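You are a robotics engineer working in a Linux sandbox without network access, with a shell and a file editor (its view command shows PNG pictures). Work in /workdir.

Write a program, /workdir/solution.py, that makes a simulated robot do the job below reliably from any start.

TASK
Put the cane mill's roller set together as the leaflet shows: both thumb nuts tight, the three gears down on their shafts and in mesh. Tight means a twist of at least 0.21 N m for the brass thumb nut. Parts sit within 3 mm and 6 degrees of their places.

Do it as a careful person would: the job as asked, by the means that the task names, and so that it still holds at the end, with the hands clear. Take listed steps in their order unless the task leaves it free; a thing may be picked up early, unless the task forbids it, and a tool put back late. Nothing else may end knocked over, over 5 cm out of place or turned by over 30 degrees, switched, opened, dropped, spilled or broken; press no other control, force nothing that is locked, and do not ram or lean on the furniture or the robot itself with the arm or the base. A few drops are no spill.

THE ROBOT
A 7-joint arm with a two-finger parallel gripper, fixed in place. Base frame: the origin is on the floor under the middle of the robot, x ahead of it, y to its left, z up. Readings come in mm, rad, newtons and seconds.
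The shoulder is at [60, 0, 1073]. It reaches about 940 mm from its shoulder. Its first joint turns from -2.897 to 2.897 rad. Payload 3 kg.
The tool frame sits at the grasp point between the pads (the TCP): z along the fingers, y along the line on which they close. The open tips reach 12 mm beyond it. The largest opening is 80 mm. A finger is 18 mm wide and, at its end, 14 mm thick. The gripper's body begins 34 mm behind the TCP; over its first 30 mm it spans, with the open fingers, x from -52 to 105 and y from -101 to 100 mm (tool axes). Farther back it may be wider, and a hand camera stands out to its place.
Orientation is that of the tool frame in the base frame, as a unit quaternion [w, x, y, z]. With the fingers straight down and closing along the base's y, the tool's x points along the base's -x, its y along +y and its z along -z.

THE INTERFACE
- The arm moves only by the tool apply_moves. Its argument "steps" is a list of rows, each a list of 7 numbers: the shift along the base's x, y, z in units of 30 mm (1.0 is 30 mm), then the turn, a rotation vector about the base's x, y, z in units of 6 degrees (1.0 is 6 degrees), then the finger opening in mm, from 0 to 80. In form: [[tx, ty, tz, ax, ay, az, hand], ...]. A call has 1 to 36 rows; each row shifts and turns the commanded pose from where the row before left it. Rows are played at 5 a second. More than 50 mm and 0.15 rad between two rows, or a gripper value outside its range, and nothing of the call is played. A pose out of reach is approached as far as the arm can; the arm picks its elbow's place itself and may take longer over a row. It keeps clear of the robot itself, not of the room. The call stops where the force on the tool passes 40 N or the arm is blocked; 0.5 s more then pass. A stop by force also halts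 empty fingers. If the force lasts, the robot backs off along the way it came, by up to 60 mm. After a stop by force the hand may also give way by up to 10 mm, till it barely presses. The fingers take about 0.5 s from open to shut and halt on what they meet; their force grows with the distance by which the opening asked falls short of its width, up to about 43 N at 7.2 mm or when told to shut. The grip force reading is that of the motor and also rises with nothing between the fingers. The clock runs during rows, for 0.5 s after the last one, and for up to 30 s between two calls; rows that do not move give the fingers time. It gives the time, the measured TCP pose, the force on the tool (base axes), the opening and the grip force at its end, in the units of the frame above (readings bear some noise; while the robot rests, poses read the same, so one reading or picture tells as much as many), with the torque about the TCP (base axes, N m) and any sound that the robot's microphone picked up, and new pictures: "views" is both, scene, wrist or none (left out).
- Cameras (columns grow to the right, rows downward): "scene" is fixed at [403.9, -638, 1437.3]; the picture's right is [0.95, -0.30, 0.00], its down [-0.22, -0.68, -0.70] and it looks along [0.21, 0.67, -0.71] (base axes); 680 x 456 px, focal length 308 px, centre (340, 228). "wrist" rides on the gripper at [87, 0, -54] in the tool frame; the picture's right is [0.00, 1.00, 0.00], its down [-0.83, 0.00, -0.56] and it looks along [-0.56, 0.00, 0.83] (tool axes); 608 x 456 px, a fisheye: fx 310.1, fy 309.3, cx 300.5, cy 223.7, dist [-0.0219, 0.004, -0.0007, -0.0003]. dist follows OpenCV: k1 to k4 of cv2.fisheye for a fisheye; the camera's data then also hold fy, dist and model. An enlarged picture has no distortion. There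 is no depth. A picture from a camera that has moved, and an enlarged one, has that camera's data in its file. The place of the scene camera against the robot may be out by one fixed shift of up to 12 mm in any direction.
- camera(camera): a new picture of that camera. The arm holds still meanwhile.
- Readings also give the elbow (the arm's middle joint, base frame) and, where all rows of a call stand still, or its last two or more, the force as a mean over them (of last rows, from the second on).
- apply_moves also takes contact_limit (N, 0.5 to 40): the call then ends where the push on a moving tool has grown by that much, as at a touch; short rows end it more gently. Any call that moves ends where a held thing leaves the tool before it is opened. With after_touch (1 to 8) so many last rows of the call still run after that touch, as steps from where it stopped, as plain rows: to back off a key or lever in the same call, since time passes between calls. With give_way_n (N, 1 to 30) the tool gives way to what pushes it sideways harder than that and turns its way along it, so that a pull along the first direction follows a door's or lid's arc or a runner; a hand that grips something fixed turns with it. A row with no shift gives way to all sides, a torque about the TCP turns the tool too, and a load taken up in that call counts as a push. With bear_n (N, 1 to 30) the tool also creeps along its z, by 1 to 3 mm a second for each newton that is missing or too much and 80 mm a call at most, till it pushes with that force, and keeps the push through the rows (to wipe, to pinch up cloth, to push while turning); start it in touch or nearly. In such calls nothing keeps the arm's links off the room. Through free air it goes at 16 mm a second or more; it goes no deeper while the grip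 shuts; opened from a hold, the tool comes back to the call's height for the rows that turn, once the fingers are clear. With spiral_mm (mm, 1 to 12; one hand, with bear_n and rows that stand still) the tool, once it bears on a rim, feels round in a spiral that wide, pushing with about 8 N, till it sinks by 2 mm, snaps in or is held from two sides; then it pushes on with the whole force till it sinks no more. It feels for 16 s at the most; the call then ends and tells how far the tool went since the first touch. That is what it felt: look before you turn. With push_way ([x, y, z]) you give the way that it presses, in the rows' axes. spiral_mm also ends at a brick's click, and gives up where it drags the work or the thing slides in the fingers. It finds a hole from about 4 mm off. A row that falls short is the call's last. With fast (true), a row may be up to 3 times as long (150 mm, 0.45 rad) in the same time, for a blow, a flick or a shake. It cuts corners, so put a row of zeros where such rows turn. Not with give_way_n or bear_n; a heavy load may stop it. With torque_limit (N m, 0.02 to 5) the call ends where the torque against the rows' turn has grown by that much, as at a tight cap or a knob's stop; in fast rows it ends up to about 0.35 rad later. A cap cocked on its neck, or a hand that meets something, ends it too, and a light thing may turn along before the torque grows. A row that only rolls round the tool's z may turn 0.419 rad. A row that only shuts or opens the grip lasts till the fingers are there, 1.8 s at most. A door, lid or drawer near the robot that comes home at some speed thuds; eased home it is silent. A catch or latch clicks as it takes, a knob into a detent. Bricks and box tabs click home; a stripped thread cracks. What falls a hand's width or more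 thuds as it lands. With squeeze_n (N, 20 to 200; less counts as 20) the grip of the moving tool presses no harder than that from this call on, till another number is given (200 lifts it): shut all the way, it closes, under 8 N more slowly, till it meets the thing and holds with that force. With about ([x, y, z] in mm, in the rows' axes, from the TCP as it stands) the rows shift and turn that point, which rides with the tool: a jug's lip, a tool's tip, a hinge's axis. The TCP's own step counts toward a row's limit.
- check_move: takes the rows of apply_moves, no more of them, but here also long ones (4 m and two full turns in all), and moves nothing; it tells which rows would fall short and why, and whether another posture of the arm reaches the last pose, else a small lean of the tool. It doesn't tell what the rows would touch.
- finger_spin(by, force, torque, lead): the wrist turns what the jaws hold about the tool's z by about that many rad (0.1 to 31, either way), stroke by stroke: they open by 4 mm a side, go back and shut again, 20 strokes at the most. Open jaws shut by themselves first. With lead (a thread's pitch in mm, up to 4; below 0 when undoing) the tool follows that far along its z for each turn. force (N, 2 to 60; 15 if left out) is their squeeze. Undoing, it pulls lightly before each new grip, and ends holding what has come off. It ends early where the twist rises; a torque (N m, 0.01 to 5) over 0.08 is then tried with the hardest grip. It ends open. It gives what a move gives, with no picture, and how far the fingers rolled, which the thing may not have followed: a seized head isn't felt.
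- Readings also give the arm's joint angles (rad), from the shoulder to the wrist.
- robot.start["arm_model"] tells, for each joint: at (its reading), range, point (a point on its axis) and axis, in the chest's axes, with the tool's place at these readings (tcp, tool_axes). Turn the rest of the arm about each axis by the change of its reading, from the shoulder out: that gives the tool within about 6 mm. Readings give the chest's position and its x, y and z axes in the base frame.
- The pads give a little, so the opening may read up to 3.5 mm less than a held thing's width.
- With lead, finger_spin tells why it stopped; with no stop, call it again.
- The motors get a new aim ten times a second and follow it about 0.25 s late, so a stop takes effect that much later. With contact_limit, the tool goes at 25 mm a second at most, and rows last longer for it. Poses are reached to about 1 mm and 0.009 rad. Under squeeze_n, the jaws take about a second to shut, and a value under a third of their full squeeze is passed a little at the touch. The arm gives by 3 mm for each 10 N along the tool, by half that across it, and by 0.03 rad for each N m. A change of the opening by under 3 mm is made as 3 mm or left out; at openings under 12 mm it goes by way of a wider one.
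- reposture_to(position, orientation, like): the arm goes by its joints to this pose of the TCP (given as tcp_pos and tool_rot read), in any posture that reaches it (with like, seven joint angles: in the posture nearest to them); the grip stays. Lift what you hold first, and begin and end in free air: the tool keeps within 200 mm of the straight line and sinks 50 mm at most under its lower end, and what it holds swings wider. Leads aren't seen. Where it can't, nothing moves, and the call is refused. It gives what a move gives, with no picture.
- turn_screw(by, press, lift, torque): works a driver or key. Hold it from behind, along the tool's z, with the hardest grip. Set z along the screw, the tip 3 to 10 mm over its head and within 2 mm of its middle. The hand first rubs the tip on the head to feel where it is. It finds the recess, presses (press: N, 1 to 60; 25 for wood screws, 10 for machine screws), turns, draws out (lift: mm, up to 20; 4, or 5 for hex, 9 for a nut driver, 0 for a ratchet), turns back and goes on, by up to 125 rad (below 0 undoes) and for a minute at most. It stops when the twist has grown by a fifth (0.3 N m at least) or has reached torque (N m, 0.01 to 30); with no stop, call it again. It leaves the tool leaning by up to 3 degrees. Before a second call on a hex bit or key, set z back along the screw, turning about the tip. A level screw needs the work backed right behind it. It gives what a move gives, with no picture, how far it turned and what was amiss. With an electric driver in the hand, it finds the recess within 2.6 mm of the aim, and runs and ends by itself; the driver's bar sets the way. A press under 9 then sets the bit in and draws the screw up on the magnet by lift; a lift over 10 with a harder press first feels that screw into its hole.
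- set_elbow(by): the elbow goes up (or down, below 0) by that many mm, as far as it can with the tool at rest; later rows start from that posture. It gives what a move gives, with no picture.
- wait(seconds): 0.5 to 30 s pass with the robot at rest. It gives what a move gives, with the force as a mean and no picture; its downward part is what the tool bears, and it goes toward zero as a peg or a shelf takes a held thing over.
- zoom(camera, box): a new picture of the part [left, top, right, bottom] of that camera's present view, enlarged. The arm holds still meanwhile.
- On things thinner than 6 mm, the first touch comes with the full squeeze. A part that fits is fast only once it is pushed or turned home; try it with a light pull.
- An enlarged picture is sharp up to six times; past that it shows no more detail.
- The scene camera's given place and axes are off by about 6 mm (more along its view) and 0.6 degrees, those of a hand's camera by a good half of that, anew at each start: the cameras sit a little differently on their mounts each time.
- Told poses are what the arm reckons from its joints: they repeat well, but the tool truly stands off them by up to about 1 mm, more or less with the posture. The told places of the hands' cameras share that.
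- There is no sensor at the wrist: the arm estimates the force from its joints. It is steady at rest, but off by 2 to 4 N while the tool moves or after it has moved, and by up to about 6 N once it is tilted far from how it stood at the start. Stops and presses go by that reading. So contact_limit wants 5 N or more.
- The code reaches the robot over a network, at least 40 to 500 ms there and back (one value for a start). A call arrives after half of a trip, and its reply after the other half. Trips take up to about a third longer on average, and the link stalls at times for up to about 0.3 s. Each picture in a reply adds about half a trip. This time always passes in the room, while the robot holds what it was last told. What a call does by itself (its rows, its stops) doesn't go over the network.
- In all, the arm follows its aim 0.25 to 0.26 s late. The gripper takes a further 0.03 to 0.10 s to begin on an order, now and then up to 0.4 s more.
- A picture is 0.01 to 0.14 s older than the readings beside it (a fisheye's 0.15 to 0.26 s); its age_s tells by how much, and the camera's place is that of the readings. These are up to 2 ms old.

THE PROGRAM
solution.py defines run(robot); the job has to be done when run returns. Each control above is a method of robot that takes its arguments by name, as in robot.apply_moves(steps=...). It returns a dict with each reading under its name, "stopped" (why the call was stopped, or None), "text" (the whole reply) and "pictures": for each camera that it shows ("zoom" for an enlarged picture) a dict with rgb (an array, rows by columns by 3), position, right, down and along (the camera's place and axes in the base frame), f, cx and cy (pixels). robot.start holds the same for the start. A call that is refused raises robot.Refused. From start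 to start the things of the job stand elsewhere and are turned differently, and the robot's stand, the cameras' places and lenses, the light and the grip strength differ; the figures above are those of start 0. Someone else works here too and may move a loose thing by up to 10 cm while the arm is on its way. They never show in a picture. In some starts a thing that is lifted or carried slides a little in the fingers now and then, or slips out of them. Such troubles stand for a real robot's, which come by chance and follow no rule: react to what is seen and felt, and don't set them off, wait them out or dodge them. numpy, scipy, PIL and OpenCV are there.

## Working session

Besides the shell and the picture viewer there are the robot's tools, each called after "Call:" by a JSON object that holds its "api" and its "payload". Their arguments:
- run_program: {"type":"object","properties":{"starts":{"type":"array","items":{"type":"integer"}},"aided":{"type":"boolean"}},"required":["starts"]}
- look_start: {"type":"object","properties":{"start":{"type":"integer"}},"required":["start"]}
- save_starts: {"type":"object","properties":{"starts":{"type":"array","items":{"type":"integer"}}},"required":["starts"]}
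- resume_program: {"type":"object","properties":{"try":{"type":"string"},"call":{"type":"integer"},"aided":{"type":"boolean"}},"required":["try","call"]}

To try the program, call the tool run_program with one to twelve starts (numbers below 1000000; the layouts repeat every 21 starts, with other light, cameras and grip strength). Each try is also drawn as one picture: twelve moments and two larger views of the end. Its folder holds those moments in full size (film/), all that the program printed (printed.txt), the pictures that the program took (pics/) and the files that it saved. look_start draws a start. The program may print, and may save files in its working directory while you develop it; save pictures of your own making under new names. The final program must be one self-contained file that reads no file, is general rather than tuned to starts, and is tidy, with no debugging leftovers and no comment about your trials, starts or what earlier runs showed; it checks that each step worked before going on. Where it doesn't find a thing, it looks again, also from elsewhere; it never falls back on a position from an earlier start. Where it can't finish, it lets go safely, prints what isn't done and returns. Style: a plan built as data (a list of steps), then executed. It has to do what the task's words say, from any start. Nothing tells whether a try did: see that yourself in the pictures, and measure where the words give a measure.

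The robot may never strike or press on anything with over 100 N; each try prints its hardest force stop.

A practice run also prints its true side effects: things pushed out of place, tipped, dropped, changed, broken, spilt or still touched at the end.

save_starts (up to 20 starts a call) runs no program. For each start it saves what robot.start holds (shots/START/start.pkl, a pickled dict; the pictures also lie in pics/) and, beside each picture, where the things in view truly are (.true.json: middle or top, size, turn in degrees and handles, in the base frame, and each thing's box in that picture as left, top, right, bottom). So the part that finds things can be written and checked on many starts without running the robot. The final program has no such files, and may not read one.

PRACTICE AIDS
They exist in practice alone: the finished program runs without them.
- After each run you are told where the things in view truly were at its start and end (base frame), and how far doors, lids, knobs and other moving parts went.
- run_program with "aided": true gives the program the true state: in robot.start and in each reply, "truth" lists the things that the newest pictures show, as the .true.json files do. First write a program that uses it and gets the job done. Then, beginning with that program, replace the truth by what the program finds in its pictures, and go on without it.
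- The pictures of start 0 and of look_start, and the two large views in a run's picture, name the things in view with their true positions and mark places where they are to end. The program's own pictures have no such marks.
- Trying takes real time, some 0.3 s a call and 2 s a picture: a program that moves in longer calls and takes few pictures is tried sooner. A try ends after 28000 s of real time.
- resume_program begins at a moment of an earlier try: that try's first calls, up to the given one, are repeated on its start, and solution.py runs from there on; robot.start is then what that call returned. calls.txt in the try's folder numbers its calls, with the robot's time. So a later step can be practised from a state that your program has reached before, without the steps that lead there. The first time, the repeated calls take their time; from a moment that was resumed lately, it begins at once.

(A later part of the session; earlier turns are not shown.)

```bash
cd /workdir && cat src/50_arm.py src/60_scene.py
```

```text
# ---------------------------------------------------------------- the arm

DOWN = np.diag([-1.0, 1.0, -1.0])
STRIDE = 33.0
TWIST_RANGE = (-108 * DEG, 198 * DEG)
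PLAIN_POSTURE = (0.0, 0.0, 2.1, 0.0, 1.0, 0.0)
ARM_LENGTH, FULL_LENGTH, WRIST_BEHIND, WRIST_ASIDE = 714.0, 719.5, 207.0, 88.0


def upright_tool(place, yaw):
    return pose(place, turn(yaw * UP) @ DOWN)


def viewpoint(point, distance, yaw, pitch=0.0):
    """The tool's pose that has a point in the middle of the camera's free view."""
    tool = upright_tool((0, 0, 0), yaw) @ spun(pitch, EY)
    return shifted(tool, point - carry(tool @ HAND_CAMERA, distance * unit(np.array([0, -0.12, 1]))))


class Arm:
    """Moves the tool by poses and takes pictures with the hand camera."""

    def __init__(self, robot):
        self.robot = robot
        self.shoulder = np.add(robot.start['chest position'], robot.start['arm_model']['point'][1])
        self.lens = robot.start['pictures']['wrist']
        self.mount = np.zeros(6)
        self.read(robot.start)
        self.aim, self.hand = self.tool, min(self.opening, 80.0)

    def read(self, reply):
        w, *xyz = reply['tool_rot']
        self.tool = pose(reply['tcp_pos'], Rotation.from_quat([*xyz, w]).as_matrix())
        self.opening, self.force = reply['opening'], np.array(reply['contact_force'])
        self.reply, self.moved = reply, True
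        return reply

    def bearing(self, place):
        return heading(place - self.shoulder)

    def distance(self, place):
        return float(np.linalg.norm((place - self.shoulder)[:2]))

    def attitude(self, tool):
        """The tool's yaw, counted as the wrist has to wind up for it, and its lean in its own axes."""
        lean = swing(-UP, tool[:3, 2])
        bearing = self.bearing(tool[:3, 3] - 150 * tool[:3, 2])
        middle = bearing + np.mean(TWIST_RANGE)
        yaw = middle + wrap(heading(-lean.T @ tool[:3, 0]) - middle)
        return yaw, turn(-yaw * UP) @ turn_of(lean), yaw - bearing

    def wrist(self, tool):
        along = tool[:3, 2]
        back = tool[:3, 3] - WRIST_BEHIND * along - self.shoulder
        return self.shoulder + back - WRIST_ASIDE * unit(back - (back @ along) * along)

    def stretch(self, tool):
        """How far from the shoulder the wrist has to be for a pose."""
        return float(np.linalg.norm(self.wrist(tool) - self.shoulder))

    def drawn_in(self, tool, distance=np.inf):
        """The pose moved toward the robot till it is in easy reach and within the distance."""
        while self.stretch(tool) > ARM_LENGTH - 6 or self.distance(tool[:3, 3]) > distance:
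            tool = shifted(tool, -3 * level(self.bearing(tool[:3, 3])))
        return tool

    def station(self, bearing, distance, height):
        return upright_tool((*(self.shoulder + distance * level(bearing))[:2], height), bearing)

    def between(self, start, end, stride=STRIDE, turning=0.135):
        """Poses on the way from start (left out) to end, along an arc round the robot."""
        first, last = (np.r_[self.bearing(tool[:3, 3]), self.distance(tool[:3, 3]), tool[2, 3], np.hstack(
            self.attitude(tool)[:2])] for tool in (start, end))
        change = last - first
        length = np.linalg.norm(change[:3] * (max(first[1], last[1]), 1, 1))
        count = int(max(1, np.ceil(length / stride), np.ceil(np.linalg.norm(change[3:]) / turning)))
        return [pose((*(self.shoulder + distance * level(bearing))[:2], height), turn(yaw * UP) @ turn(lean) @ DOWN)
                for bearing, distance, height, yaw, *lean in np.linspace(first, last, count + 1)[1:]]

    def rows(self, poses):
        return [[*map(float, (b[:3, 3] - a[:3, 3]) / 30), *map(float, turn_of(b[:3, :3] @ a[:3, :3].T) / (6 * DEG)),
                 float(self.hand)] for a, b in zip([self.aim, *poses], poses)]

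    def play(self, poses, **options):
        """Runs through the poses; gives the reason if it was stopped."""
        for first in range(0, len(poses), 36):
            batch = poses[first:first + 36]
            stopped = self.read(self.robot.apply_moves(steps=self.rows(batch), **options))['stopped']
            self.aim = batch[-1]
            if stopped or 'bear_n' in options or 'give_way_n' in options:
                self.aim = self.tool
            if stopped:
                return stopped
        return None

    def go(self, *targets, stride=STRIDE, opening=None, **options):
        if opening is not None:
            self.hand = float(np.clip(opening, 0, 80))
        poses = [self.aim]
        for target in targets:
            if not np.allclose(poses[-1], target, atol=1e-6):
                poses += self.between(poses[-1], target, stride)
        return self.play(poses[1:] or poses, **options)

    def miss(self, target):
        return (float(np.linalg.norm(target[:3, 3] - self.tool[:3, 3])),
                float(np.linalg.norm(turn_of(target[:3, :3] @ self.tool[:3, :3].T))))

    def reach(self, *targets, **options):
        """A move through free air that has to arrive."""
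        for _ in range(3):
            stopped = self.go(*targets, **options)
            if stopped:
                raise Trouble(f'the arm was stopped: {stopped}')
            shift, angle = self.miss(targets[-1])
            if shift < 1.2 and angle < 0.6 * DEG:
                self.aim = shifted(self.aim, 0.3 * (self.tool - self.aim)[:3, 3])
                return
            self.aim, targets = self.tool, targets[-1:]
        if shift > 3 or angle > 2 * DEG:
            raise Trouble('the arm fell short of a pose')

    def set_opening(self, opening, **options):
        self.hand = float(np.clip(opening, 0, 80))
        return self.play([self.aim], **options)

    def roll(self, angle, advance=0.0):
        """A quick turn about the tool's own axis; the tool advances that little way along it."""
        count = int(abs(angle) / 0.38) + 1
        return self.play([self.aim @ pose(share * advance * UP) @ spun(share * angle)
                          for share in np.arange(1, count + 1) / count])

    def stir(self, middle, radius):
        """Runs the tool round a small level circle."""
        circle = [shifted(middle, radius * level(angle)) for angle in np.arange(14) * np.pi / 6]
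        self.play([middle, *circle, middle], contact_limit=13)

    def wind(self, target):
        """Goes to a nearby pose that lies far round the tool's own axis."""
        self.roll(self.attitude(self.aim)[0] - self.attitude(target)[0])
        self.reach(target)

    def contorted(self):
        """Whether the first joint has wandered off the tool's bearing, or the wrist has flipped over."""
        joints = self.reply['joint angles']
        return abs(joints[0] - self.bearing(self.tool[:3, 3])) > 55 * DEG or abs(joints[4]) > 120 * DEG

    def reposture(self, tool):
        """Goes by the joints to an upright pose, with the elbow on top; tells whether there was a way."""
        *xyz, w = Rotation.from_matrix(tool[:3, :3]).as_quat()
        try:
            self.read(self.robot.reposture_to(position=tool[:3, 3].tolist(), orientation=np.r_[w, xyz].tolist(),
                                              like=[self.bearing(tool[:3, 3]), *PLAIN_POSTURE]))
        except self.robot.Refused:
            return False
        self.aim = self.tool
        return True

    def wait(self, seconds):
        self.read(self.robot.wait(seconds=seconds))
        self.moved = False

    def look(self, point, half):
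        """An enlarged picture of what lies within `half` mm of a point."""
        lens = self.lens
        local = carry(inverse(self.tool @ HAND_CAMERA), point)
        angle = np.arctan2(np.linalg.norm(local[:2]), local[2])
        size = np.clip(1.1 * half * lens['f'] / np.linalg.norm(local), 45, 200)
        middle = unit(local[:2]) * angle * (1 + lens['dist'][0] * angle ** 2) * lens['f'] + (lens['cx'], lens['cy'])
        middle = np.clip(middle, size, np.array(lens['rgb'].shape[1::-1]) - size)
        return self.zoom([*(middle - size), *(middle + size)])

    def zoom(self, box):
        """A picture is older than the readings beside it, so the arm first comes to rest."""
        if self.moved:
            self.wait(0.5)
        picture = self.robot.zoom(camera='wrist', box=[int(edge) for edge in box])['pictures']['zoom']
        camera = np.array([picture[k] for k in ('right', 'down', 'along')]).T
        axes = turn(turn_of(camera @ HAND_CAMERA[:3, :3].T))
        place = (self.tool[:3, 3] + picture['position'] - axes @ HAND_CAMERA[:3, 3]) / 2
        return View(picture, self.mount, pose(place, axes), self.opening)


# ---------------------------------------------------------------- what stands on the table

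SURVEY_BOX = (130, 0, 470, 340)
SURVEY_STEP = 20 * DEG
SURVEYS = (((440, 370, 20 * DEG), (690, 320, 18 * DEG)), ((400, 260, 13 * DEG), (600, 230, 11 * DEG), (770, 230, 9 * DEG)))
TRAVEL_HEIGHT, CLEARANCE = 165.0, 30.0
TABLE_DROPS = (330, 300, 360, 270, 390)
STOCK = {LARGE_ROLLER: 1, SMALL_ROLLER: 2, PLATE: 1, NUT: 2, BUSH: 3, LARGE_GEAR: 1, SMALL_GEAR: 2}
KINDS = ((PLATE,), ROLLERS, (BUSH, NUT), GEARS)
FAINT, CLEAR = 0.4, 0.6


class Part:
    def __init__(self, shape, where):
        self.shape, self.pose = shape, where

    @property
    def middle(self):
        return carry(self.pose, self.shape.middle)

    @property
    def lying(self):
        return tilt(self.pose) > 45 * DEG


class Scene:
    """Everything that the hand camera has shown, and the free space between."""

    def __init__(self, arm):
        self.arm = arm
        self.level = self.frame = self.leaflet = self.corner = None
        self.wall = -np.inf
        self.trays, self.loose, self.fitted, self.phantoms, self.held = [], [], [], [], None

    def find_frame(self):
        """Looks along the table from above till the frame shows; gives the views taken round it."""
        arm, views = self.arm, {}
        first, height = arm.bearing(arm.tool[:3, 3]), arm.shoulder[2] + 40
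        arm.reach(pose((*arm.tool[:2, 3], max(height, arm.tool[2, 3])), arm.tool[:3, :3]))

        def views_from(numbers):
            for number in numbers:
                if number not in views and abs(first + number * SURVEY_STEP) < 2:
                    arm.reach(arm.station(first + number * SURVEY_STEP, 420, height))
                    views[number] = arm.zoom(SURVEY_BOX)
            return [views[number] for number in numbers if number in views]

        for drop, middle in itertools.product(TABLE_DROPS, (0, -2, 2, -4, 4, -6, 6)):
            seen = views_from((middle - 1, middle, middle + 1))
            match = frame_in(seen, spots_near(arm.shoulder - drop * UP, 1000, 5))
            if match:
                self.frame, self.level = match.pose, match.pose[2, 3]
                middle = round((arm.bearing(match.pose[:3, 3]) - first) / SURVEY_STEP)
                return views_from(range(middle + 2, middle - 3, -1))
        raise Trouble('the frame was not found')

    def calibrate(self):
        """Finds how the camera sits on the hand, from the fingertips and from views all round the frame."""
        arm, middle = self.arm, carry(self.frame, (0, 0, 50))
        bearing, near, of_fingers = arm.bearing(middle), [], []
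        for twist, pitch, distance in ((0, -15, 330), (-85, 0, 270), (0, 20, 280), (85, 0, 270), (165, 0, 290)):
            tool = arm.drawn_in(viewpoint(middle, distance, bearing + twist * DEG, pitch * DEG))
            if self.room(tool, 40) > 25:
                self.travel(tool, opening=40)
                near.append(arm.look(middle, 120))
                if len(of_fingers) < 4:
                    of_fingers.append(arm.look(carry(arm.tool, (9, 0, 2)), 32))
                    of_fingers[-1].hand = []
        match = fit_mount(self.frame, near, of_fingers)
        if match.share > 0.6:
            self.frame, self.level = levelled(match.pose), match.pose[2, 3]
        return match

    def facing(self, half, step):
        """Turns of a thing whose y leads roughly away from the robot."""
        return [spun(self.arm.bearing(self.frame[:3, 3]) - np.pi / 2 + angle) for angle in span(half, step)]

    def find_corner(self, views):
        """Finds the table's edges and the wall beside it."""
        starts = [shifted(turned, self.frame[:3, 3]) @ pose((-600, -250, 0)) for turned in self.facing(0.7, 2 * DEG)]
        guess, score = best_of(CORNER, views, starts, square_grid(260, 10), 10)
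        if score > 0.3:
            self.corner = locate(CORNER, guess, views, 15, 0.04).pose
            floor = [shifted(self.corner, -self.level * UP) @ pose((x, 0, 0)) for x in range(0, -300, -5)]
            strip = np.outer(np.linspace(-300, -100, 9), EY)
            red = [painted(views, carry(where, strip), 'red') > 0.5 for where in floor]
            self.wall = -5.0 * np.argmax(red) + 15

    def find_leaflet(self, views):
        """Finds the leaflet; as long as it does not show, it is taken to stand right behind the frame."""
        square = self.facing(0, 1)[0] if self.corner is None else self.corner
        self.leaflet = pose(self.frame[:3, 3], square[:3, :3]) @ pose((0, 135, 0))
        spots = spots_near(carry(self.leaflet, (0, 70, 0)), 260, 8)
        for guess, score in hunt(LEAFLET, self.facing(0.7, 2 * DEG), views, spots, 8, 1):
            if score > 0.4:
                self.leaflet = locate(LEAFLET, guess, views, 10, 0.04).pose

    def tray_near(self, shape, guess, views):
        """A tray's score and pose.  Its rim shows several lines side by side, so it is first matched by their blur."""
        things = self.things()
        guess, score = best_of(shape, views, turns_of(shape, guess, 0.05, 0.0075), square_grid(14, 1), 3, things)
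        return score, fit(shape, guess, views, ON_LEVEL, 1, things).pose

    def find_trays(self, views):
        self.trays = []
        for shape, contents in zip(TRAYS, ((*ROLLERS, NUT), (*GEARS, BUSH, PLATE))):
            places = [part.middle for part in self.loose if part.shape in contents]
            spots = self.spots(np.mean(places, axis=0), 190, 6, ()) if places else np.zeros((0, 3))
            guesses = hunt(shape, self.facing(0.7, 2.5 * DEG), views, spots, 6, 4, self.things(), eyes=2)
            found = [self.tray_near(shape, guess, views_of(views, guess[:3, 3])) for guess, _ in guesses]
            score, where = max(found, key=lambda tray: tray[0], default=(0, None))
            if score > 0.5:
                self.trays.append((shape, where))

    def follow_trays(self, place):
        """Measures the trays round a place again, from close by."""
        views = self.look_round(place)
        for index, (shape, where) in enumerate(self.trays):
            if apart(where, pose(place)) < 220:
                score, where = self.tray_near(shape, where, views)
                if score > CLEAR:
                    self.trays[index] = shape, where

    def spots(self, middle, reach, step, things):
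        """Spots on the table round a place that are within reach and free of the things."""
        spots = spots_near(np.r_[middle[:2], self.level], reach, step)
        distance = np.linalg.norm((spots - self.arm.shoulder)[:, :2], axis=1)
        spots = spots[(distance > 280) & (distance < 1000)]
        if self.corner is not None:
            spots = spots[(carry(inverse(self.corner), spots)[:, :2] > 0).all(1)]
        for shape, where in things:
            spots = spots[shape.gap(carry(inverse(where), spots + 10 * UP)) > 4]
        return spots

    def missing(self, shape):
        known = [part.shape for part in self.loose] + [other for other, _ in self.fitted + self.in_hand(np.eye(4))]
        return STOCK[shape] - known.count(shape)

    def unfitted(self, kind):
        """The shapes of a kind of which a part has yet to be fitted."""
        return [shape for shape in kind if sum(other is shape for other, _ in self.fitted) < STOCK[shape]]

    def likelihood(self, worth, shape, where):
        """A sighting's merit, less where such a part was seen in vain before.

        A bush or nut that is upside down fits an upright one set too low.
        """
        too_low = shape in SMALL_PARTS and tilt(where) < 1 * DEG and where[2, 3] < self.support(where[:3, 3]) - 3
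        return worth - 0.1 * too_low - 0.05 * sum(overlap((shape, where), phantom) for phantom in self.phantoms) ** 2

    def adopt(self, found, least):
        """Counts the best sightings among the loose parts.  One more than the stock holds has to be a clear one."""
        for worth, shape, where in sorted(found, key=lambda sighting: -sighting[0]):
            if worth > (least if self.missing(shape) > 0 else CLEAR) and not any(
                    overlap((shape, where), thing) for thing in self.things()):
                self.loose.append(Part(shape, where))

    def take_stock(self, views, middle, reach, sure=FAINT):
        """Adds the parts that show round a place and are not known yet.

        Sightings that are not sure have to wait till all ways to rest have been tried.
        """
        found = []
        for way, kind in itertools.product(range(4), KINDS):
            if way >= len(rests_of(kind[0])) or all(self.missing(shape) <= 0 for shape in kind):
                continue
            things = self.things()
            for shape in self.unfitted(kind):
                rest = rests_of(shape)[way]
                if way == 0 or self.missing(shape) > 0:
                    spots, count = self.spots(middle, reach, rest.step, things), max(self.missing(shape), 0)
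                    found += [(self.likelihood(worth, shape, where), shape, where) for worth, where in
                              sightings(shape, rest, views, spots, count + (9 if rest.rock else 3), things)]
            self.adopt(found, sure)
        self.adopt(found, FAINT)

    def survey(self, distance, height, step):
        """Views from a row of stations above the table."""
        self.unwind()
        arm, views = self.arm, []
        bearings = arm.bearing(self.frame[:3, 3]) + span(40 * DEG, step)
        for bearing in bearings[::-1 if arm.bearing(arm.aim[:3, 3]) > bearings.mean() else 1]:
            tool = arm.drawn_in(arm.station(bearing, distance, self.level + height))
            if self.room(tool, 80) > 25:
                self.travel(tool, opening=80)
                views.append(arm.zoom(SURVEY_BOX))
        return views

    def look_round(self, place, distance=300, half=190):
        """Views of a place from three sides."""
        arm, views = self.arm, []
        middle = np.r_[place[:2], self.level + 20]
        for twist, pitch in ((0, 4), (-50, -8), (60, -8)):
            tool = arm.drawn_in(viewpoint(middle, distance, arm.bearing(middle) + twist * DEG, pitch * DEG))
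            while self.room(tool, 80) < 25 and arm.distance(tool[:3, 3]) > 400:
                tool = arm.drawn_in(shifted(tool, 10 * UP), arm.distance(tool[:3, 3]) - 15)
            self.travel(tool, opening=None if self.held else 80)
            views.append(arm.look(middle, half))
        return views

    def search(self, shape, near=None):
        """Looks for a kind of part, first round a place and then all over the table, till one more is known."""
        known = self.missing(shape)
        if near is not None:
            self.take_stock(self.look_round(near), near, 200, CLEAR)
        for stations in SURVEYS:
            if self.missing(shape) < known:
                return
            views = [view for station in stations for view in self.survey(*station)]
            self.take_stock(views, self.frame[:3, 3], 680, CLEAR)

    def doubt(self, part):
        """Forgets a part that is not as it seemed, and looks for it again."""
        self.loose.remove(part)
        self.phantoms.append((part.shape, part.pose))
        self.search(part.shape, part.middle)

    def landmark(self):
        """The index in the assembly of the part that shows best where the frame stands."""
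        return max(k for k, (shape, _) in enumerate(self.assembly()) if shape in (FRAME, PLATE))

    def outlook(self, tool, mark):
        """How well both ends of the frame, and a marked spot over it, would show from a pose."""
        camera, (shape, where) = tool @ HAND_CAMERA, self.assembly()[self.landmark()]
        eye, shares = camera[:3, 3], []
        in_the_way = self.in_hand(tool) + [(PALM, tool), (finger_shape(30.0), tool)]
        edges = shape.edges(where, eye)[0]
        ends = [edges[side * (edges - where[:3, 3]) @ where[:3, 0] > 60] for side in (-1, 1)]
        for points in [edges, *ends] + ([] if mark is None else [mark + square_grid(12, 6)]):
            shown = unit(points - eye) @ camera[:3, 2] > np.cos(33 * DEG)
            for other, there in in_the_way:
                shown &= ~other.hides(carry(inverse(there), points), carry(inverse(there), eye), 8.0)
            shares.append(shown.sum() / max(len(shown), 1) + 0.05)
        return np.prod(shares) ** 1.5 / np.linalg.norm(where[:3, 3] - eye)

    def follow_frame(self, tool, mark=None):
        """Measures again where the frame stands, from a good outlook near a pose of the tool."""
        arm = self.arm
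        low = min(carry(where, shape.cloud)[:, 2].min() for shape, where in self.in_hand(tool) + [(finger_shape(30.0), tool)])
        lifts = self.level + TRAVEL_HEIGHT - low + np.array([-105, -70, -35, 0, 35, 70])
        poses = [arm.drawn_in(shifted(tool, aside + lift * UP)) for aside in square_grid(140, 35) for lift in lifts]
        poses.sort(key=lambda where: -self.outlook(where, mark) / (1 + apart(where, tool) / 300))
        self.travel(next((where for where in poses if self.room(where, 30) > 20), poses[0]))
        index = self.landmark()
        shape, where = self.assembly()[index]
        views = [arm.look(carry(where, shape.middle), 125)]
        for within, yaw in ((8, 0.04), (40, 0.2), (130, 0.6)):
            others = self.assembly()[:index] + self.assembly()[index + 1:] if within < 10 else []
            match = locate(shape, where, views, within, yaw, blockers=others + self.in_hand(arm.tool))
            if match.share > 0.48 and match.count > 40:
                moved = match.pose @ inverse(where) @ self.frame
                self.frame = flat(*moved[:2, 3], self.level, heading(moved[:3, 0]))
                return
        raise Trouble('the frame is not where it stood')

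    # What is where

    def assembly(self):
        return [(FRAME, self.frame)] + [(shape, self.frame @ where) for shape, where in self.fitted]

    def things(self, but=None):
        loose = [(part.shape, part.pose) for part in self.loose if part is not but]
        return [(LEAFLET, self.leaflet)] + self.assembly() + loose

    def in_hand(self, tool):
        return [(self.held.shape, tool @ self.held.pose)] if self.held else []

    def on_frame(self, part):
        return bool((np.abs(carry(inverse(self.frame), part.middle)[:2]) < (110, 62)).all())

    def support(self, place):
        """The height of the table or tray at a place."""
        in_tray = any(TRAY_BOTTOM.gap(carry(inverse(where), [(*place[:2], self.level)]))[0] < 2 for _, where in self.trays)
        return self.level + TRAY_FLOOR * in_tray

    def gaps(self, points, but=None):
        """The least distances of the points from the table, the wall and each known thing near them."""
        gaps = [points[:, 2].min() - self.level]
        if self.corner is not None:
            gaps.append(carry(inverse(self.corner), points)[:, 0].min() - self.wall)
        for shape, where in self.things(but) + self.trays + [(TRAY_BOTTOM, where) for _, where in self.trays]:
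            near = points[np.linalg.norm(points - carry(where, shape.middle), axis=1) < shape.size + 50]
            if len(near):
                gaps.append(shape.gap(carry(inverse(where), near)).min())
        return np.array(gaps)

    def hand_gaps(self, tool, opening):
        """The gaps round the fingers, and round the hand less a margin."""
        return np.r_[self.gaps(carry(tool, finger_skin(round(opening)))), self.gaps(carry(tool, HAND_SKIN)) - 2]

    def room(self, tool, opening):
        """How much room the hand and what it holds have in a pose."""
        load = [self.gaps(carry(where, shape.cloud)).min() for shape, where in self.in_hand(tool)]
        return min([self.hand_gaps(tool, opening).min(), *load])

    def unwind(self):
        """Brings a contorted arm back to its plain posture, high over the table."""
        arm = self.arm
        if self.frame is None or not arm.contorted():
            return
        here, middle = arm.bearing(arm.tool[:3, 3]), arm.bearing(self.frame[:3, 3])
        arm.go(arm.drawn_in(pose((*arm.tool[:2, 3], self.level + 400), arm.tool[:3, :3])))
        for bearing, distance, height in (((here + middle) / 2, 470, 400), (here, 520, 480), (middle, 420, 450)):
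            if arm.reposture(arm.station(bearing, distance, self.level + height)):
                return
            arm.go(arm.station(bearing, distance, self.level + height))

    def travel(self, target, opening=None):
        """Goes to a pose: straight if it is near and the way is clear, else up, across and down.

        A part is carried no higher than it has to be, so that it comes to no harm if it slips out.
        """
        arm = self.arm
        body = np.vstack([HAND_SKIN[::3], finger_skin(80)[::3], finger_skin(20)[::3],
                          *(carry(where, shape.cloud) for shape, where in self.in_hand(np.eye(4)))])

        def lift_for(tool):
            points = carry(tool, body)
            most = max(0, self.level + TRAVEL_HEIGHT - points[:, 2].min())
            lifts = np.arange(0, most, 15) if self.held else ()
            return next((lift for lift in lifts if self.gaps(points + lift * UP).min() > CLEARANCE), most)

        def crossing(start, end):
            across = [start, *arm.between(start, end)]
            if self.held:
                across = [pose((*tool[:2, 3], min(start[2, 3], end[2, 3])), tool[:3, :3]) for tool in across]
            lifts = [lift_for(tool) for tool in across]
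            return [shifted(tool, max(lifts[max(k - 1, 0):k + 2]) * UP) for k, tool in enumerate(across)]

        def margin(way):
            poses = [step for a, b in zip(way, way[1:]) for step in arm.between(a, b, 25, 0.2)]
            if max(map(arm.stretch, poses)) > max(ARM_LENGTH, arm.stretch(way[0]), arm.stretch(way[-1])) + 1:
                return -np.inf
            return min(self.gaps(carry(tool, body)).min() for tool in poses)

        ways = [(np.inf, [])] if apart(arm.aim, target) < 90 and margin([arm.aim, target]) > 12 else []
        start, end = (arm.drawn_in(shifted(tool, lift_for(tool) * UP)) for tool in (arm.aim, target))
        for limit in (np.inf, 650, 560, 470):
            if not ways or ways[-1][0] <= 15:
                way = [start, *crossing(arm.drawn_in(start, limit), arm.drawn_in(end, limit)), end]
                ways.append((margin(way), way))
        arm.reach(*max(ways, key=lambda option: option[0])[1], target, opening=opening)
```

```bash
cd /workdir && cat src/70_grips.py src/75_hand.py
```

```text
# ---------------------------------------------------------------- choosing grips

PAD_MIDDLE, PAD_HALF, FINGERTIP = 3.0, 9.0, 12.0
MOST_LEAN, REGRIP_COST = 52 * DEG, 8.0
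HOVER, CLOSE_UP = 55.0, 24.0
# The tool's pose in the part's axes, the part's width between the pads and across their whole face,
# and whether the part can be fitted in that grip.
Grip = namedtuple('Grip', 'tool width girth lasting')
# Where a part is taken: the width there, and how near to its foot the fingers may come.
HANDLES = {LARGE_ROLLER: (14, 85), SMALL_ROLLER: (14, 85), PLATE: (10, 8), NUT: (30, 4), BUSH: (32, 5),
           LARGE_GEAR: (24, 13.5), SMALL_GEAR: (24, 13.5)}
# How far past its foot the pads reach when a part is taken from below.
UNDERHAND = 12.6


def grip_at(place, yaw, *turns):
    return functools.reduce(np.matmul, turns, upright_tool(place, yaw)) @ pose((0, 0, -PAD_MIDDLE))


def pad_reach(pitch):
    """How far a pitched pad reaches below its middle."""
    return PAD_HALF * (abs(np.cos(pitch)) + abs(np.sin(pitch)))


@functools.cache
def grips_of(shape, lying):
    width, floor = HANDLES[shape]
    at = (0, TAB_Y) if shape is PLATE else (0, 0)
    yaws = (0, np.pi) if shape is PLATE else np.arange(36) * 10 * DEG
    if lying and shape in ROLLERS:
        barrel = 2 * shape.radius
        places = [(floor + 11.5, 0, width)] + [(height, skew, barrel) for height in (50, 38, 26) for skew in span(0.35, 0.35)]
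        return [Grip(grip_at((*at, height), yaw, spun(side * np.pi / 2, EY), spun(skew), spun(pitch, EY)), across,
                     across / np.cos(skew) + PAD_HALF * abs(np.tan(skew)), height > floor)
                for height, skew, across in places for yaw in yaws for side in (-1, 1) for pitch in span(50 * DEG, 7 * DEG)]
    places = [(floor + pad_reach(pitch), pitch, width) for pitch in span((90 if lying else 50) * DEG, 5 * DEG)]
    if lying:
        widest = 2 * shape.radius if shape in GEARS else width
        places += [(UNDERHAND - pad_reach(pitch), np.pi + pitch, widest) for pitch in span(88 * DEG, 4 * DEG)]
    return [Grip(grip_at((*at, height), yaw, spun(pitch, EY)), across, across, not lying)
            for height, pitch, across in places for yaw in yaws]


def backed(tool, by):
    return tool @ pose((0, 0, -by))


def lean_of(tool):
    return np.pi - tilt(tool)


def awkwardness(arm, tool):
    """What speaks against a pose of the tool, as far as the arm goes.

    A leaning hand backs off sideways; pointing outward near the robot, it would come in line with the forearm.
    """
    place, along = tool[:3, 3], tool[:3, 2]
    if lean_of(tool) > MOST_LEAN:
        return np.inf
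    stretch = max(arm.stretch(tool), arm.stretch(shifted(tool, -HOVER * along * (1, 1, 0))))
    twist = arm.attitude(tool)[2]
    if stretch > FULL_LENGTH or not TWIST_RANGE[0] <= twist <= TWIST_RANGE[1]:
        return np.inf
    outward = np.arcsin(along @ level(arm.bearing(place))) - max(10, (arm.distance(place) - 500) / 7) * DEG
    return (lean_of(tool) / (8 * DEG) + abs(twist - 20 * DEG) / (90 * DEG) + max(0, outward) / (2 * DEG)
            + max(0, stretch - ARM_LENGTH + 6) ** 2 / 25)


def crowding(scene, tool, width, opening, part=None):
    """What speaks against a pose of the hand, as far as its neighbours go.

    The fingers need room open and shut on a part, and the hand on its way there and away.
    """
    gaps = scene.hand_gaps(tool, opening)
    if gaps.min() < 0.7 or scene.gaps(carry(tool, finger_skin(round(width))), but=part).min() < 0.7:
        return np.inf
    if scene.gaps(scene.arm.wrist(tool) + WRIST_SKIN).min() < 2.7:
        return np.inf
    for back, rise in ((CLOSE_UP, 0), (HOVER, 0), (HOVER, 35), (HOVER, 70), (0, 35), (0, 70)):
        if scene.gaps(carry(shifted(backed(tool, back), rise * UP), HAND_SKIN)).min() < 2.7:
            return np.inf
    return float((np.maximum(0, 6 - gaps) ** 2).sum() / 5)


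def cheapest(scene, options, part=None):
    """Of (cost, tool, width, payload) options, the easiest as (cost, payload, opening); its cost is infinite if none will do."""
    best = (np.inf, None, None)
    costs = [cost + awkwardness(scene.arm, tool) for cost, tool, _, _ in options]
    for index in np.argsort(costs):
        if costs[index] >= best[0]:
            break
        _, tool, width, payload = options[index]
        for spare, risk in ((14, 0), (7, 1.5)):
            total = costs[index] + risk + crowding(scene, tool, width, width + spare, part)
            if total < best[0]:
                best = (total, payload, width + spare)
    return best


def grip_options(scene, part, seat, shunned):
    """The grips on a part with their costs.  Those near the shunned tool poses count as harder."""
    for grip in grips_of(part.shape, part.lying):
        tool = part.pose @ grip.tool
        if tool[2, 2] < -np.cos(MOST_LEAN):
            cost = 3 * sum(apart(tool, other) < 25 and abs(tool[:3, 1] @ other[:3, 1]) > 0.85 for other in shunned)
            if not grip.lasting and part.shape in ROLLERS:
                cost += REGRIP_COST + abs(grip.tool[2, 3] - 50) / 8 + (grip.girth - grip.width) / 2
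            elif not grip.lasting:
                cost += 2 * REGRIP_COST + lean_of(grip.tool) / (2 * DEG)
            elif part.shape in (NUT, BUSH) and lean_of(grip.tool) > DEG:
                cost += 2 * REGRIP_COST + (lean_of(grip.tool) / (17 * DEG)) ** 2
            if part.shape is PLATE:
                cost += min(awkwardness(scene.arm, seat @ grip.tool), REGRIP_COST)
            yield cost, tool, grip.girth, grip


def choose_grip(scene, parts, seat, shunned):
    """The easiest part to take as (part, grip, opening); the grip is None if there is no way to take any."""
    choices = [(*cheapest(scene, list(grip_options(scene, part, seat, shunned)), part), part) for part in parts]
    _, grip, opening, part = min(choices, key=lambda choice: choice[0])
    return part, grip, opening


def choose_goal(scene, goals, width):
    """Of (cost, pose) goals for the part in hand, the easiest as (pose, opening); None if none will do."""
    back = inverse(scene.held.pose)
    _, goal, opening = cheapest(scene, [(cost, shifted(goal @ back, 2 * UP), width, goal) for cost, goal in goals])
    return None if goal is None else (goal, opening)


def clear_spots(scene, size):
    """The best spots within easy reach for a thing of that size, as (cost, place)."""
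    arm, spots = scene.arm, scene.spots(scene.frame[:3, 3], 560, 20, ())
    if scene.corner is not None:
        spots = spots[(carry(inverse(scene.corner), spots)[:, :2] > 70).all(1)]
    spots = spots[np.abs(np.linalg.norm((spots - arm.shoulder)[:, :2], axis=1) - 560) < 140]
    costs = np.linalg.norm((spots - arm.tool[:3, 3])[:, :2], axis=1) / 100
    for height, wanted, weight in ((10, 45 + size, 0.25), (130, 110, 0.05)):
        gaps = [shape.gap(carry(inverse(where), spots + height * UP)) for shape, where in scene.things() + scene.trays]
        costs += weight * np.maximum(0, wanted - np.min(gaps, axis=0))
    return [(costs[index], np.r_[spots[index, :2], scene.support(spots[index])]) for index in np.argsort(costs)[:6]]


def bench_slopes(shape, lasting):
    """How a part may be let go, as (cost, degrees by which it is tipped toward the hand, mm over the table).

    A small part that was tipped over is set down nearly upright, or else on its side, to be righted from there.
    """
    if shape in SMALL_PARTS:
        side = 84 if shape in GEARS else 93
        return [(slope / 3, slope, lift) for slope in range(0, 40, 6) for lift in (0, 6)] + [
            (30 + 2 * more, side + more, lift) for more in (0, 3, 6, 9) for lift in range(0, 25, 6)]
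    slopes = [(0, 0)] if lasting else [(abs(slope) / 3, 90 + slope) for slope in span(20, 5)]
    return [(cost, slope, lift) for cost, slope in slopes for lift in (0, 6)]


def bench_goals(scene, lasting):
    """Ways to set the part in hand down, as (cost, pose) goals."""
    held, goals = scene.held, []
    facing = spun(np.pi - heading(-held.pose[2, :3])) @ pose(-held.shape.middle)
    for (cost, place), (extra, slope, lift) in itertools.product(clear_spots(scene, held.shape.size),
                                                                 bench_slopes(held.shape, lasting)):
        rest = spun(slope * DEG, EY) @ facing
        for turned in all_round(12, rest):
            goal = shifted(turned, place + (lift - carry(rest, held.shape.cloud)[:, 2].min()) * UP)
            if scene.gaps(carry(shifted(goal, 7 * UP), held.shape.cloud)).min() > 5:
                goals.append((cost + extra + lift, goal))
    return goals


# ---------------------------------------------------------------- taking, holding and letting go

SLID, SWUNG = (0.04, 0.3, 2, 0.004, 0.001, 0.03), (3, 0.3, 2, 0.01, 0.1, 0.05)
SOFT_GRIP, NUT_GRIP, FULL_GRIP = 20, 22, 200
STIRS = (2.2, 3.0, 3.8, 3.0, 4.5)
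WOUND_UP, STROKE, NUT_OPENING = 180 * DEG, 265 * DEG, 40.0


def followed(tool, shape, before, after):
    """The tool's pose moved along with a part; the turn of a round part about its own axis is left out."""
    if shape is not PLATE:
        after = pose(after[:3, 3], swing(before[:3, 2], after[:3, 2]) @ before[:3, :3])
    return after @ inverse(before) @ tool


def centred(shape, hold):
    """A part's pose in the tool's axes once the pads have squared it up between them."""
    line = hold @ pose((0, TAB_Y, 0)) if shape is PLATE else hold
    point = line[:3, 3] + line[:3, 2] * ((PAD_MIDDLE * UP - line[:3, 3]) @ line[:3, 2])
    if shape is PLATE:
        squared = swing(hold[:3, 1], EY * np.sign(hold[1, 1]))
    else:
        squared = swing(hold[:3, 2], unit(hold[:3, 2] * (1, 0, 1)))
    return pose(point * (1, 0, 1), squared) @ pose(-point) @ hold


class Hand:
    """Takes parts, keeps track of how they sit in the fingers, and lets them go."""

    def __init__(self, scene):
        self.scene, self.arm = scene, scene.arm
        self.grip, self.shunned = None, []

    def sight(self, part, views, within):
        """Measures a loose part again with one more view, and tells it from its look-alikes."""
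        scene, expected = self.scene, part.shape
        views.append(self.arm.look(part.middle, expected.size + within + 6))
        blockers = scene.things(but=part)
        found = [reading for shape in scene.unfitted(next(kind for kind in KINDS if expected in kind))
                 for reading in readings(shape, part.pose, views, within, blockers, scene.level)]
        # A bush has all the outline of a nut, and a bore besides.
        worth, shape, where = max(found, key=lambda reading: scene.likelihood(*reading) + 0.04 * (reading[1] is expected)
                                  + 0.08 * (reading[1] is BUSH))
        if worth < (FAINT if expected in ROLLERS or part.lying else 0.49):
            scene.doubt(part)
            raise Trouble(f'the {expected.name} was not where it had been')
        part.shape, part.pose = shape, where
        if shape is not expected:
            raise Trouble(f'what was taken for a {expected.name} is a {shape.name}')
        sunk = scene.support(part.middle) - where[2, 3]
        if abs(sunk) < 2 and tilt(where) < 1 * DEG:
            part.pose = fit(shape, shifted(levelled(where), sunk * UP), views, RESTING, 1.5, blockers).pose

    def approach(self, shape, seat):
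        """Brings the open fingers just short of a part of that kind; gives the part and the pose to take it in."""
        scene, arm = self.scene, self.arm
        if not any(part.shape is shape for part in scene.loose):
            scene.search(shape)
        parts = [part for part in scene.loose if part.shape is shape]
        if not parts:
            raise Trouble(f'no {shape.name} was found')
        parts, views = [part for part in parts if scene.on_frame(part)] or parts, []
        for _ in range(4):
            part, grip, opening = choose_grip(scene, parts, seat, self.shunned)
            if grip is None:
                scene.doubt(part)
                raise Trouble(f'there is no way to take the {shape.name}')
            self.grip, parts, planned = grip, [part], part.pose
            if tilt(planned) > 10 * DEG and shape is not PLATE and len(views) < 3:
                # From the pose to take it in, a part that is not upright may show end on or edge on.
                views = scene.look_round(part.middle, 140 + 2 * shape.size, shape.size + 45)
            scene.travel(backed(planned @ self.grip.tool, HOVER), opening)
            self.sight(part, views, 14)
            tool = followed(planned @ self.grip.tool, shape, planned, part.pose)
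            as_planned = shape in ROLLERS or part.pose[:3, 2] @ planned[:3, 2] > np.cos(8 * DEG)
            if as_planned and awkwardness(arm, tool) + crowding(scene, tool, self.grip.girth, opening, part) < np.inf:
                break
        arm.reach(backed(tool, CLOSE_UP))
        self.sight(part, views, 4)
        tool = followed(planned @ self.grip.tool, shape, planned, part.pose)
        if arm.miss(tool)[1] > 12 * DEG:
            raise Trouble(f'the {shape.name} lies otherwise than it seemed')
        return part, tool

    def take(self, shape, seat):
        scene, arm = self.scene, self.arm
        part, tool = self.approach(shape, seat)
        opening = arm.hand
        arm.go(tool, stride=8, contact_limit=10)
        if arm.miss(tool)[0] < 3.5:
            arm.set_opening(0, squeeze_n=FULL_GRIP)
        if not self.gripping():
            self.shunned.append(tool)
            arm.set_opening(opening)
            arm.reach(backed(tool, HOVER))
            scene.follow_trays(part.middle)
            raise Trouble(f'the fingers did not get round the {shape.name}')
        scene.loose.remove(part)
        scene.held = Part(shape, centred(shape, inverse(arm.tool) @ part.pose))
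        if part.lying and self.grip.lasting and shape in ROLLERS:
            return self.raise_roller()
        purchase = self.purchase()
        arm.reach(shifted(arm.aim, 30 * UP), stride=10)
        self.measure()
        if self.purchase() < 0.5 * purchase:
            self.lower(part.pose, -3)
            self.let_go(opening)
            raise Trouble(f'the {shape.name} nearly slid out of the fingers')

    def purchase(self):
        """How far the part reaches in between the fingers."""
        held = self.scene.held
        return FINGERTIP - carry(held.pose, held.shape.cloud)[:, 2].min()

    def gripping(self):
        return self.arm.hand == 0 and -5.2 < self.arm.opening - self.grip.width < 1.6

    def measure(self, sway=10 * DEG):
        """Finds how the part sits in the fingers now; gives how far its foot has moved there."""
        arm, held = self.arm, self.scene.held
        view = arm.look(carry(arm.tool, held.middle if sway < 1 else (0, 0, 30)), held.shape.size + 10 + 20 * sway)
        if not self.gripping():
            raise Trouble(f'the {held.shape.name} left the fingers')
        start, pads, closing = view.tool @ held.pose, view.tool @ pose(PAD_MIDDLE * UP), view.tool[:3, 1]
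        across = unit(np.cross(closing, UP))
        axes = np.array([across, closing, np.cross(across, closing)]).T
        slid, _ = best_of(held.shape, [view], [start], np.outer(np.arange(-32, 15), axes[:, 2]), 1.5)
        swings = [pads @ spun(angle, EY) @ inverse(pads) @ start for angle in span(sway, 2.5 * DEG)]
        swung, _ = best_of(held.shape, [view], swings, square_grid(9, 1.5) @ axes[:, [0, 2, 1]].T, 1.5)
        matches = [fit(held.shape, guess, [view], freedom, 2, axes=axes) for guess, freedom in ((slid, SLID), (swung, SWUNG))]
        worths = [merit(held.shape, match, [view], (), least=24) for match in matches]
        if max(worths) < 0.5 and sway < 1:
            return self.measure(100 * DEG)
        if max(worths) < 0.38:
            raise Trouble(f'the {held.shape.name} could not be made out in the fingers')
        has_swung = np.linalg.norm(matches[1].pose[:3, 2] - start[:3, 2]) > 2.5 * DEG
        best = matches[int(worths[1] > worths[0] + (0.07 if has_swung else 0.15))]
        before, held.pose = held.pose, inverse(view.tool) @ best.pose
        return float(np.linalg.norm((held.pose - before)[:3, 3]))

    def raise_roller(self):
        """Lets a roller that was lying swing down in a soft grip till it hangs in line with the fingers."""
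        scene, arm = self.scene, self.arm
        arm.set_opening(0, squeeze_n=SOFT_GRIP)
        arm.reach(arm.drawn_in(shifted(arm.aim, 120 * UP)), stride=8)
        self.measure(100 * DEG)
        yaw = arm.bearing(arm.aim[:3, 3]) + np.clip(arm.attitude(arm.aim)[2], -70 * DEG, 110 * DEG)
        for height in (150, 180, 210, 240, 270):
            start, pitch = arm.drawn_in(upright_tool((*arm.aim[:2, 3], scene.level + height), yaw), 620), 0.0
            if all(scene.room(start @ spun(angle, EY), 20) > CLEARANCE for angle in span(MOST_LEAN, MOST_LEAN / 3)):
                break
        scene.travel(start)
        for _ in range(5):
            arm.wait(1.0)
            self.measure(40 * DEG)
            foot = -scene.held.pose[:3, 2]
            slant = np.arctan2(foot[0], foot[2])
            if abs(slant) < 7 * DEG or abs(pitch) == MOST_LEAN:
                break
            pitch = np.clip(pitch + slant, -MOST_LEAN, MOST_LEAN)
            arm.reach(start @ spun(pitch, EY))
        arm.set_opening(0, squeeze_n=FULL_GRIP)
        arm.reach(start)
        self.measure()

    def tool_for(self, goal, height=0.0):
        return shifted(goal @ inverse(self.scene.held.pose), height * UP)

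    def over(self, goal, height):
        """The pose that has the part's foot at a height over its goal, with the tool turned as it is."""
        arm = self.arm
        return pose(goal[:3, 3] + height * UP - arm.tool[:3, :3] @ self.scene.held.pose[:3, 3], arm.aim[:3, :3])

    def lower(self, goal, height, limit=6.5, stride=2.0):
        """Lowers the part to a height over its goal or till it bears; gives the height that it has reached."""
        self.arm.go(self.over(goal, height), stride=stride, contact_limit=limit)
        return self.height_over(goal)

    def sink(self, goal, depth):
        """Lowers the part to a height over its goal, and stirs it under a light push where it catches on a rim."""
        height = self.lower(goal, depth)
        for radius in STIRS:
            if height < depth + 2:
                return
            self.arm.stir(self.over(goal, height - 2.5), radius)
            height = self.lower(goal, depth)
        if height > depth + 2:
            raise Trouble(f'the {self.scene.held.shape.name} caught on a rim')

    def height_over(self, goal):
        if not self.gripping():
            raise Trouble(f'the {self.scene.held.shape.name} left the fingers')
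        return (self.arm.tool @ self.scene.held.pose - goal)[2, 3]

    def wound(self, foot, twist):
        """The pose for gripping a nut with its foot at that place, with the wrist wound up so far."""
        return upright_tool(foot + (HANDLES[NUT][1] + FINGERTIP) * UP, self.arm.bearing(foot) + twist)

    def held_fast(self):
        """Whether the part in the fingers withstands a light pull."""
        arm = self.arm
        start, end = arm.tool, shifted(arm.aim, 8 * UP)
        for _ in range(2):
            arm.go(end, stride=1.5, contact_limit=6.5)
        return (arm.tool - start)[2, 3] < 3.5

    def pinch_nut(self, squeeze):
        self.arm.set_opening(0, squeeze_n=squeeze)
        if not self.gripping():
            raise Trouble('the nut is not between the fingers')

    def stroke(self, drop):
        """Turns the nut through the wrist's range and opens.  The soft grip slips on it once it is well tight."""
        self.pinch_nut(NUT_GRIP)
        stopped = self.arm.roll(STROKE, drop)
        self.arm.set_opening(NUT_OPENING)
        if stopped:
            raise Trouble(f'the wrist was stopped: {stopped}')

    def resists(self, twist):
        """Whether the nut bears that twist.  The wrist first takes up its own slack."""
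        arm = self.arm
        arm.roll(5 * DEG)
        self.pinch_nut(FULL_GRIP)
        stopped = arm.play([arm.aim @ spun(k * 3 * DEG) for k in range(1, 6)], torque_limit=twist)
        return 'torque' in (stopped or '')

    def let_go(self, opening, back=HOVER):
        """Opens the fingers and backs off; gives the part, which is now a loose one."""
        scene, arm = self.scene, self.arm
        part = Part(scene.held.shape, arm.tool @ scene.held.pose)
        arm.set_opening(opening)
        scene.held = None
        scene.loose.append(part)
        arm.reach(backed(arm.aim, back), stride=15)
        return part

    def set_down(self):
        """Puts the part on a clear spot, where it can be taken in a better grip."""
        scene, shape = self.scene, self.scene.held.shape
        choice = choose_goal(scene, bench_goals(scene, self.grip.lasting), self.grip.width)
        if choice is None:
            raise Trouble(f'there is no place to set the {shape.name} down')
        goal, opening = choice
        scene.travel(self.tool_for(goal, 30))
        self.measure()
        self.arm.reach(self.tool_for(goal, 10))
        self.lower(goal, -min(9, scene.hand_gaps(self.tool_for(goal), opening).min()))
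        part = self.let_go(opening)
        if shape in SMALL_PARTS and not part.lying:
            part.pose = flat(*part.middle[:2], scene.support(part.middle))

    def recover(self):
        """After any trouble: gets clear of the work, and looks for a part that has left the fingers."""
        scene, arm = self.scene, self.arm
        arm.wait(1.0)
        arm.aim, place = arm.tool, arm.tool[:3, 3]
        lost = scene.held if not self.gripping() else None
        if lost:
            scene.held = None
        if arm.hand == 0 and not scene.held:
            arm.set_opening(self.grip.width + 8)
        arm.go(arm.drawn_in(shifted(arm.aim, 45 * UP)), stride=10, contact_limit=20)
        scene.unwind()
        if lost:
            scene.search(lost.shape, place)
```

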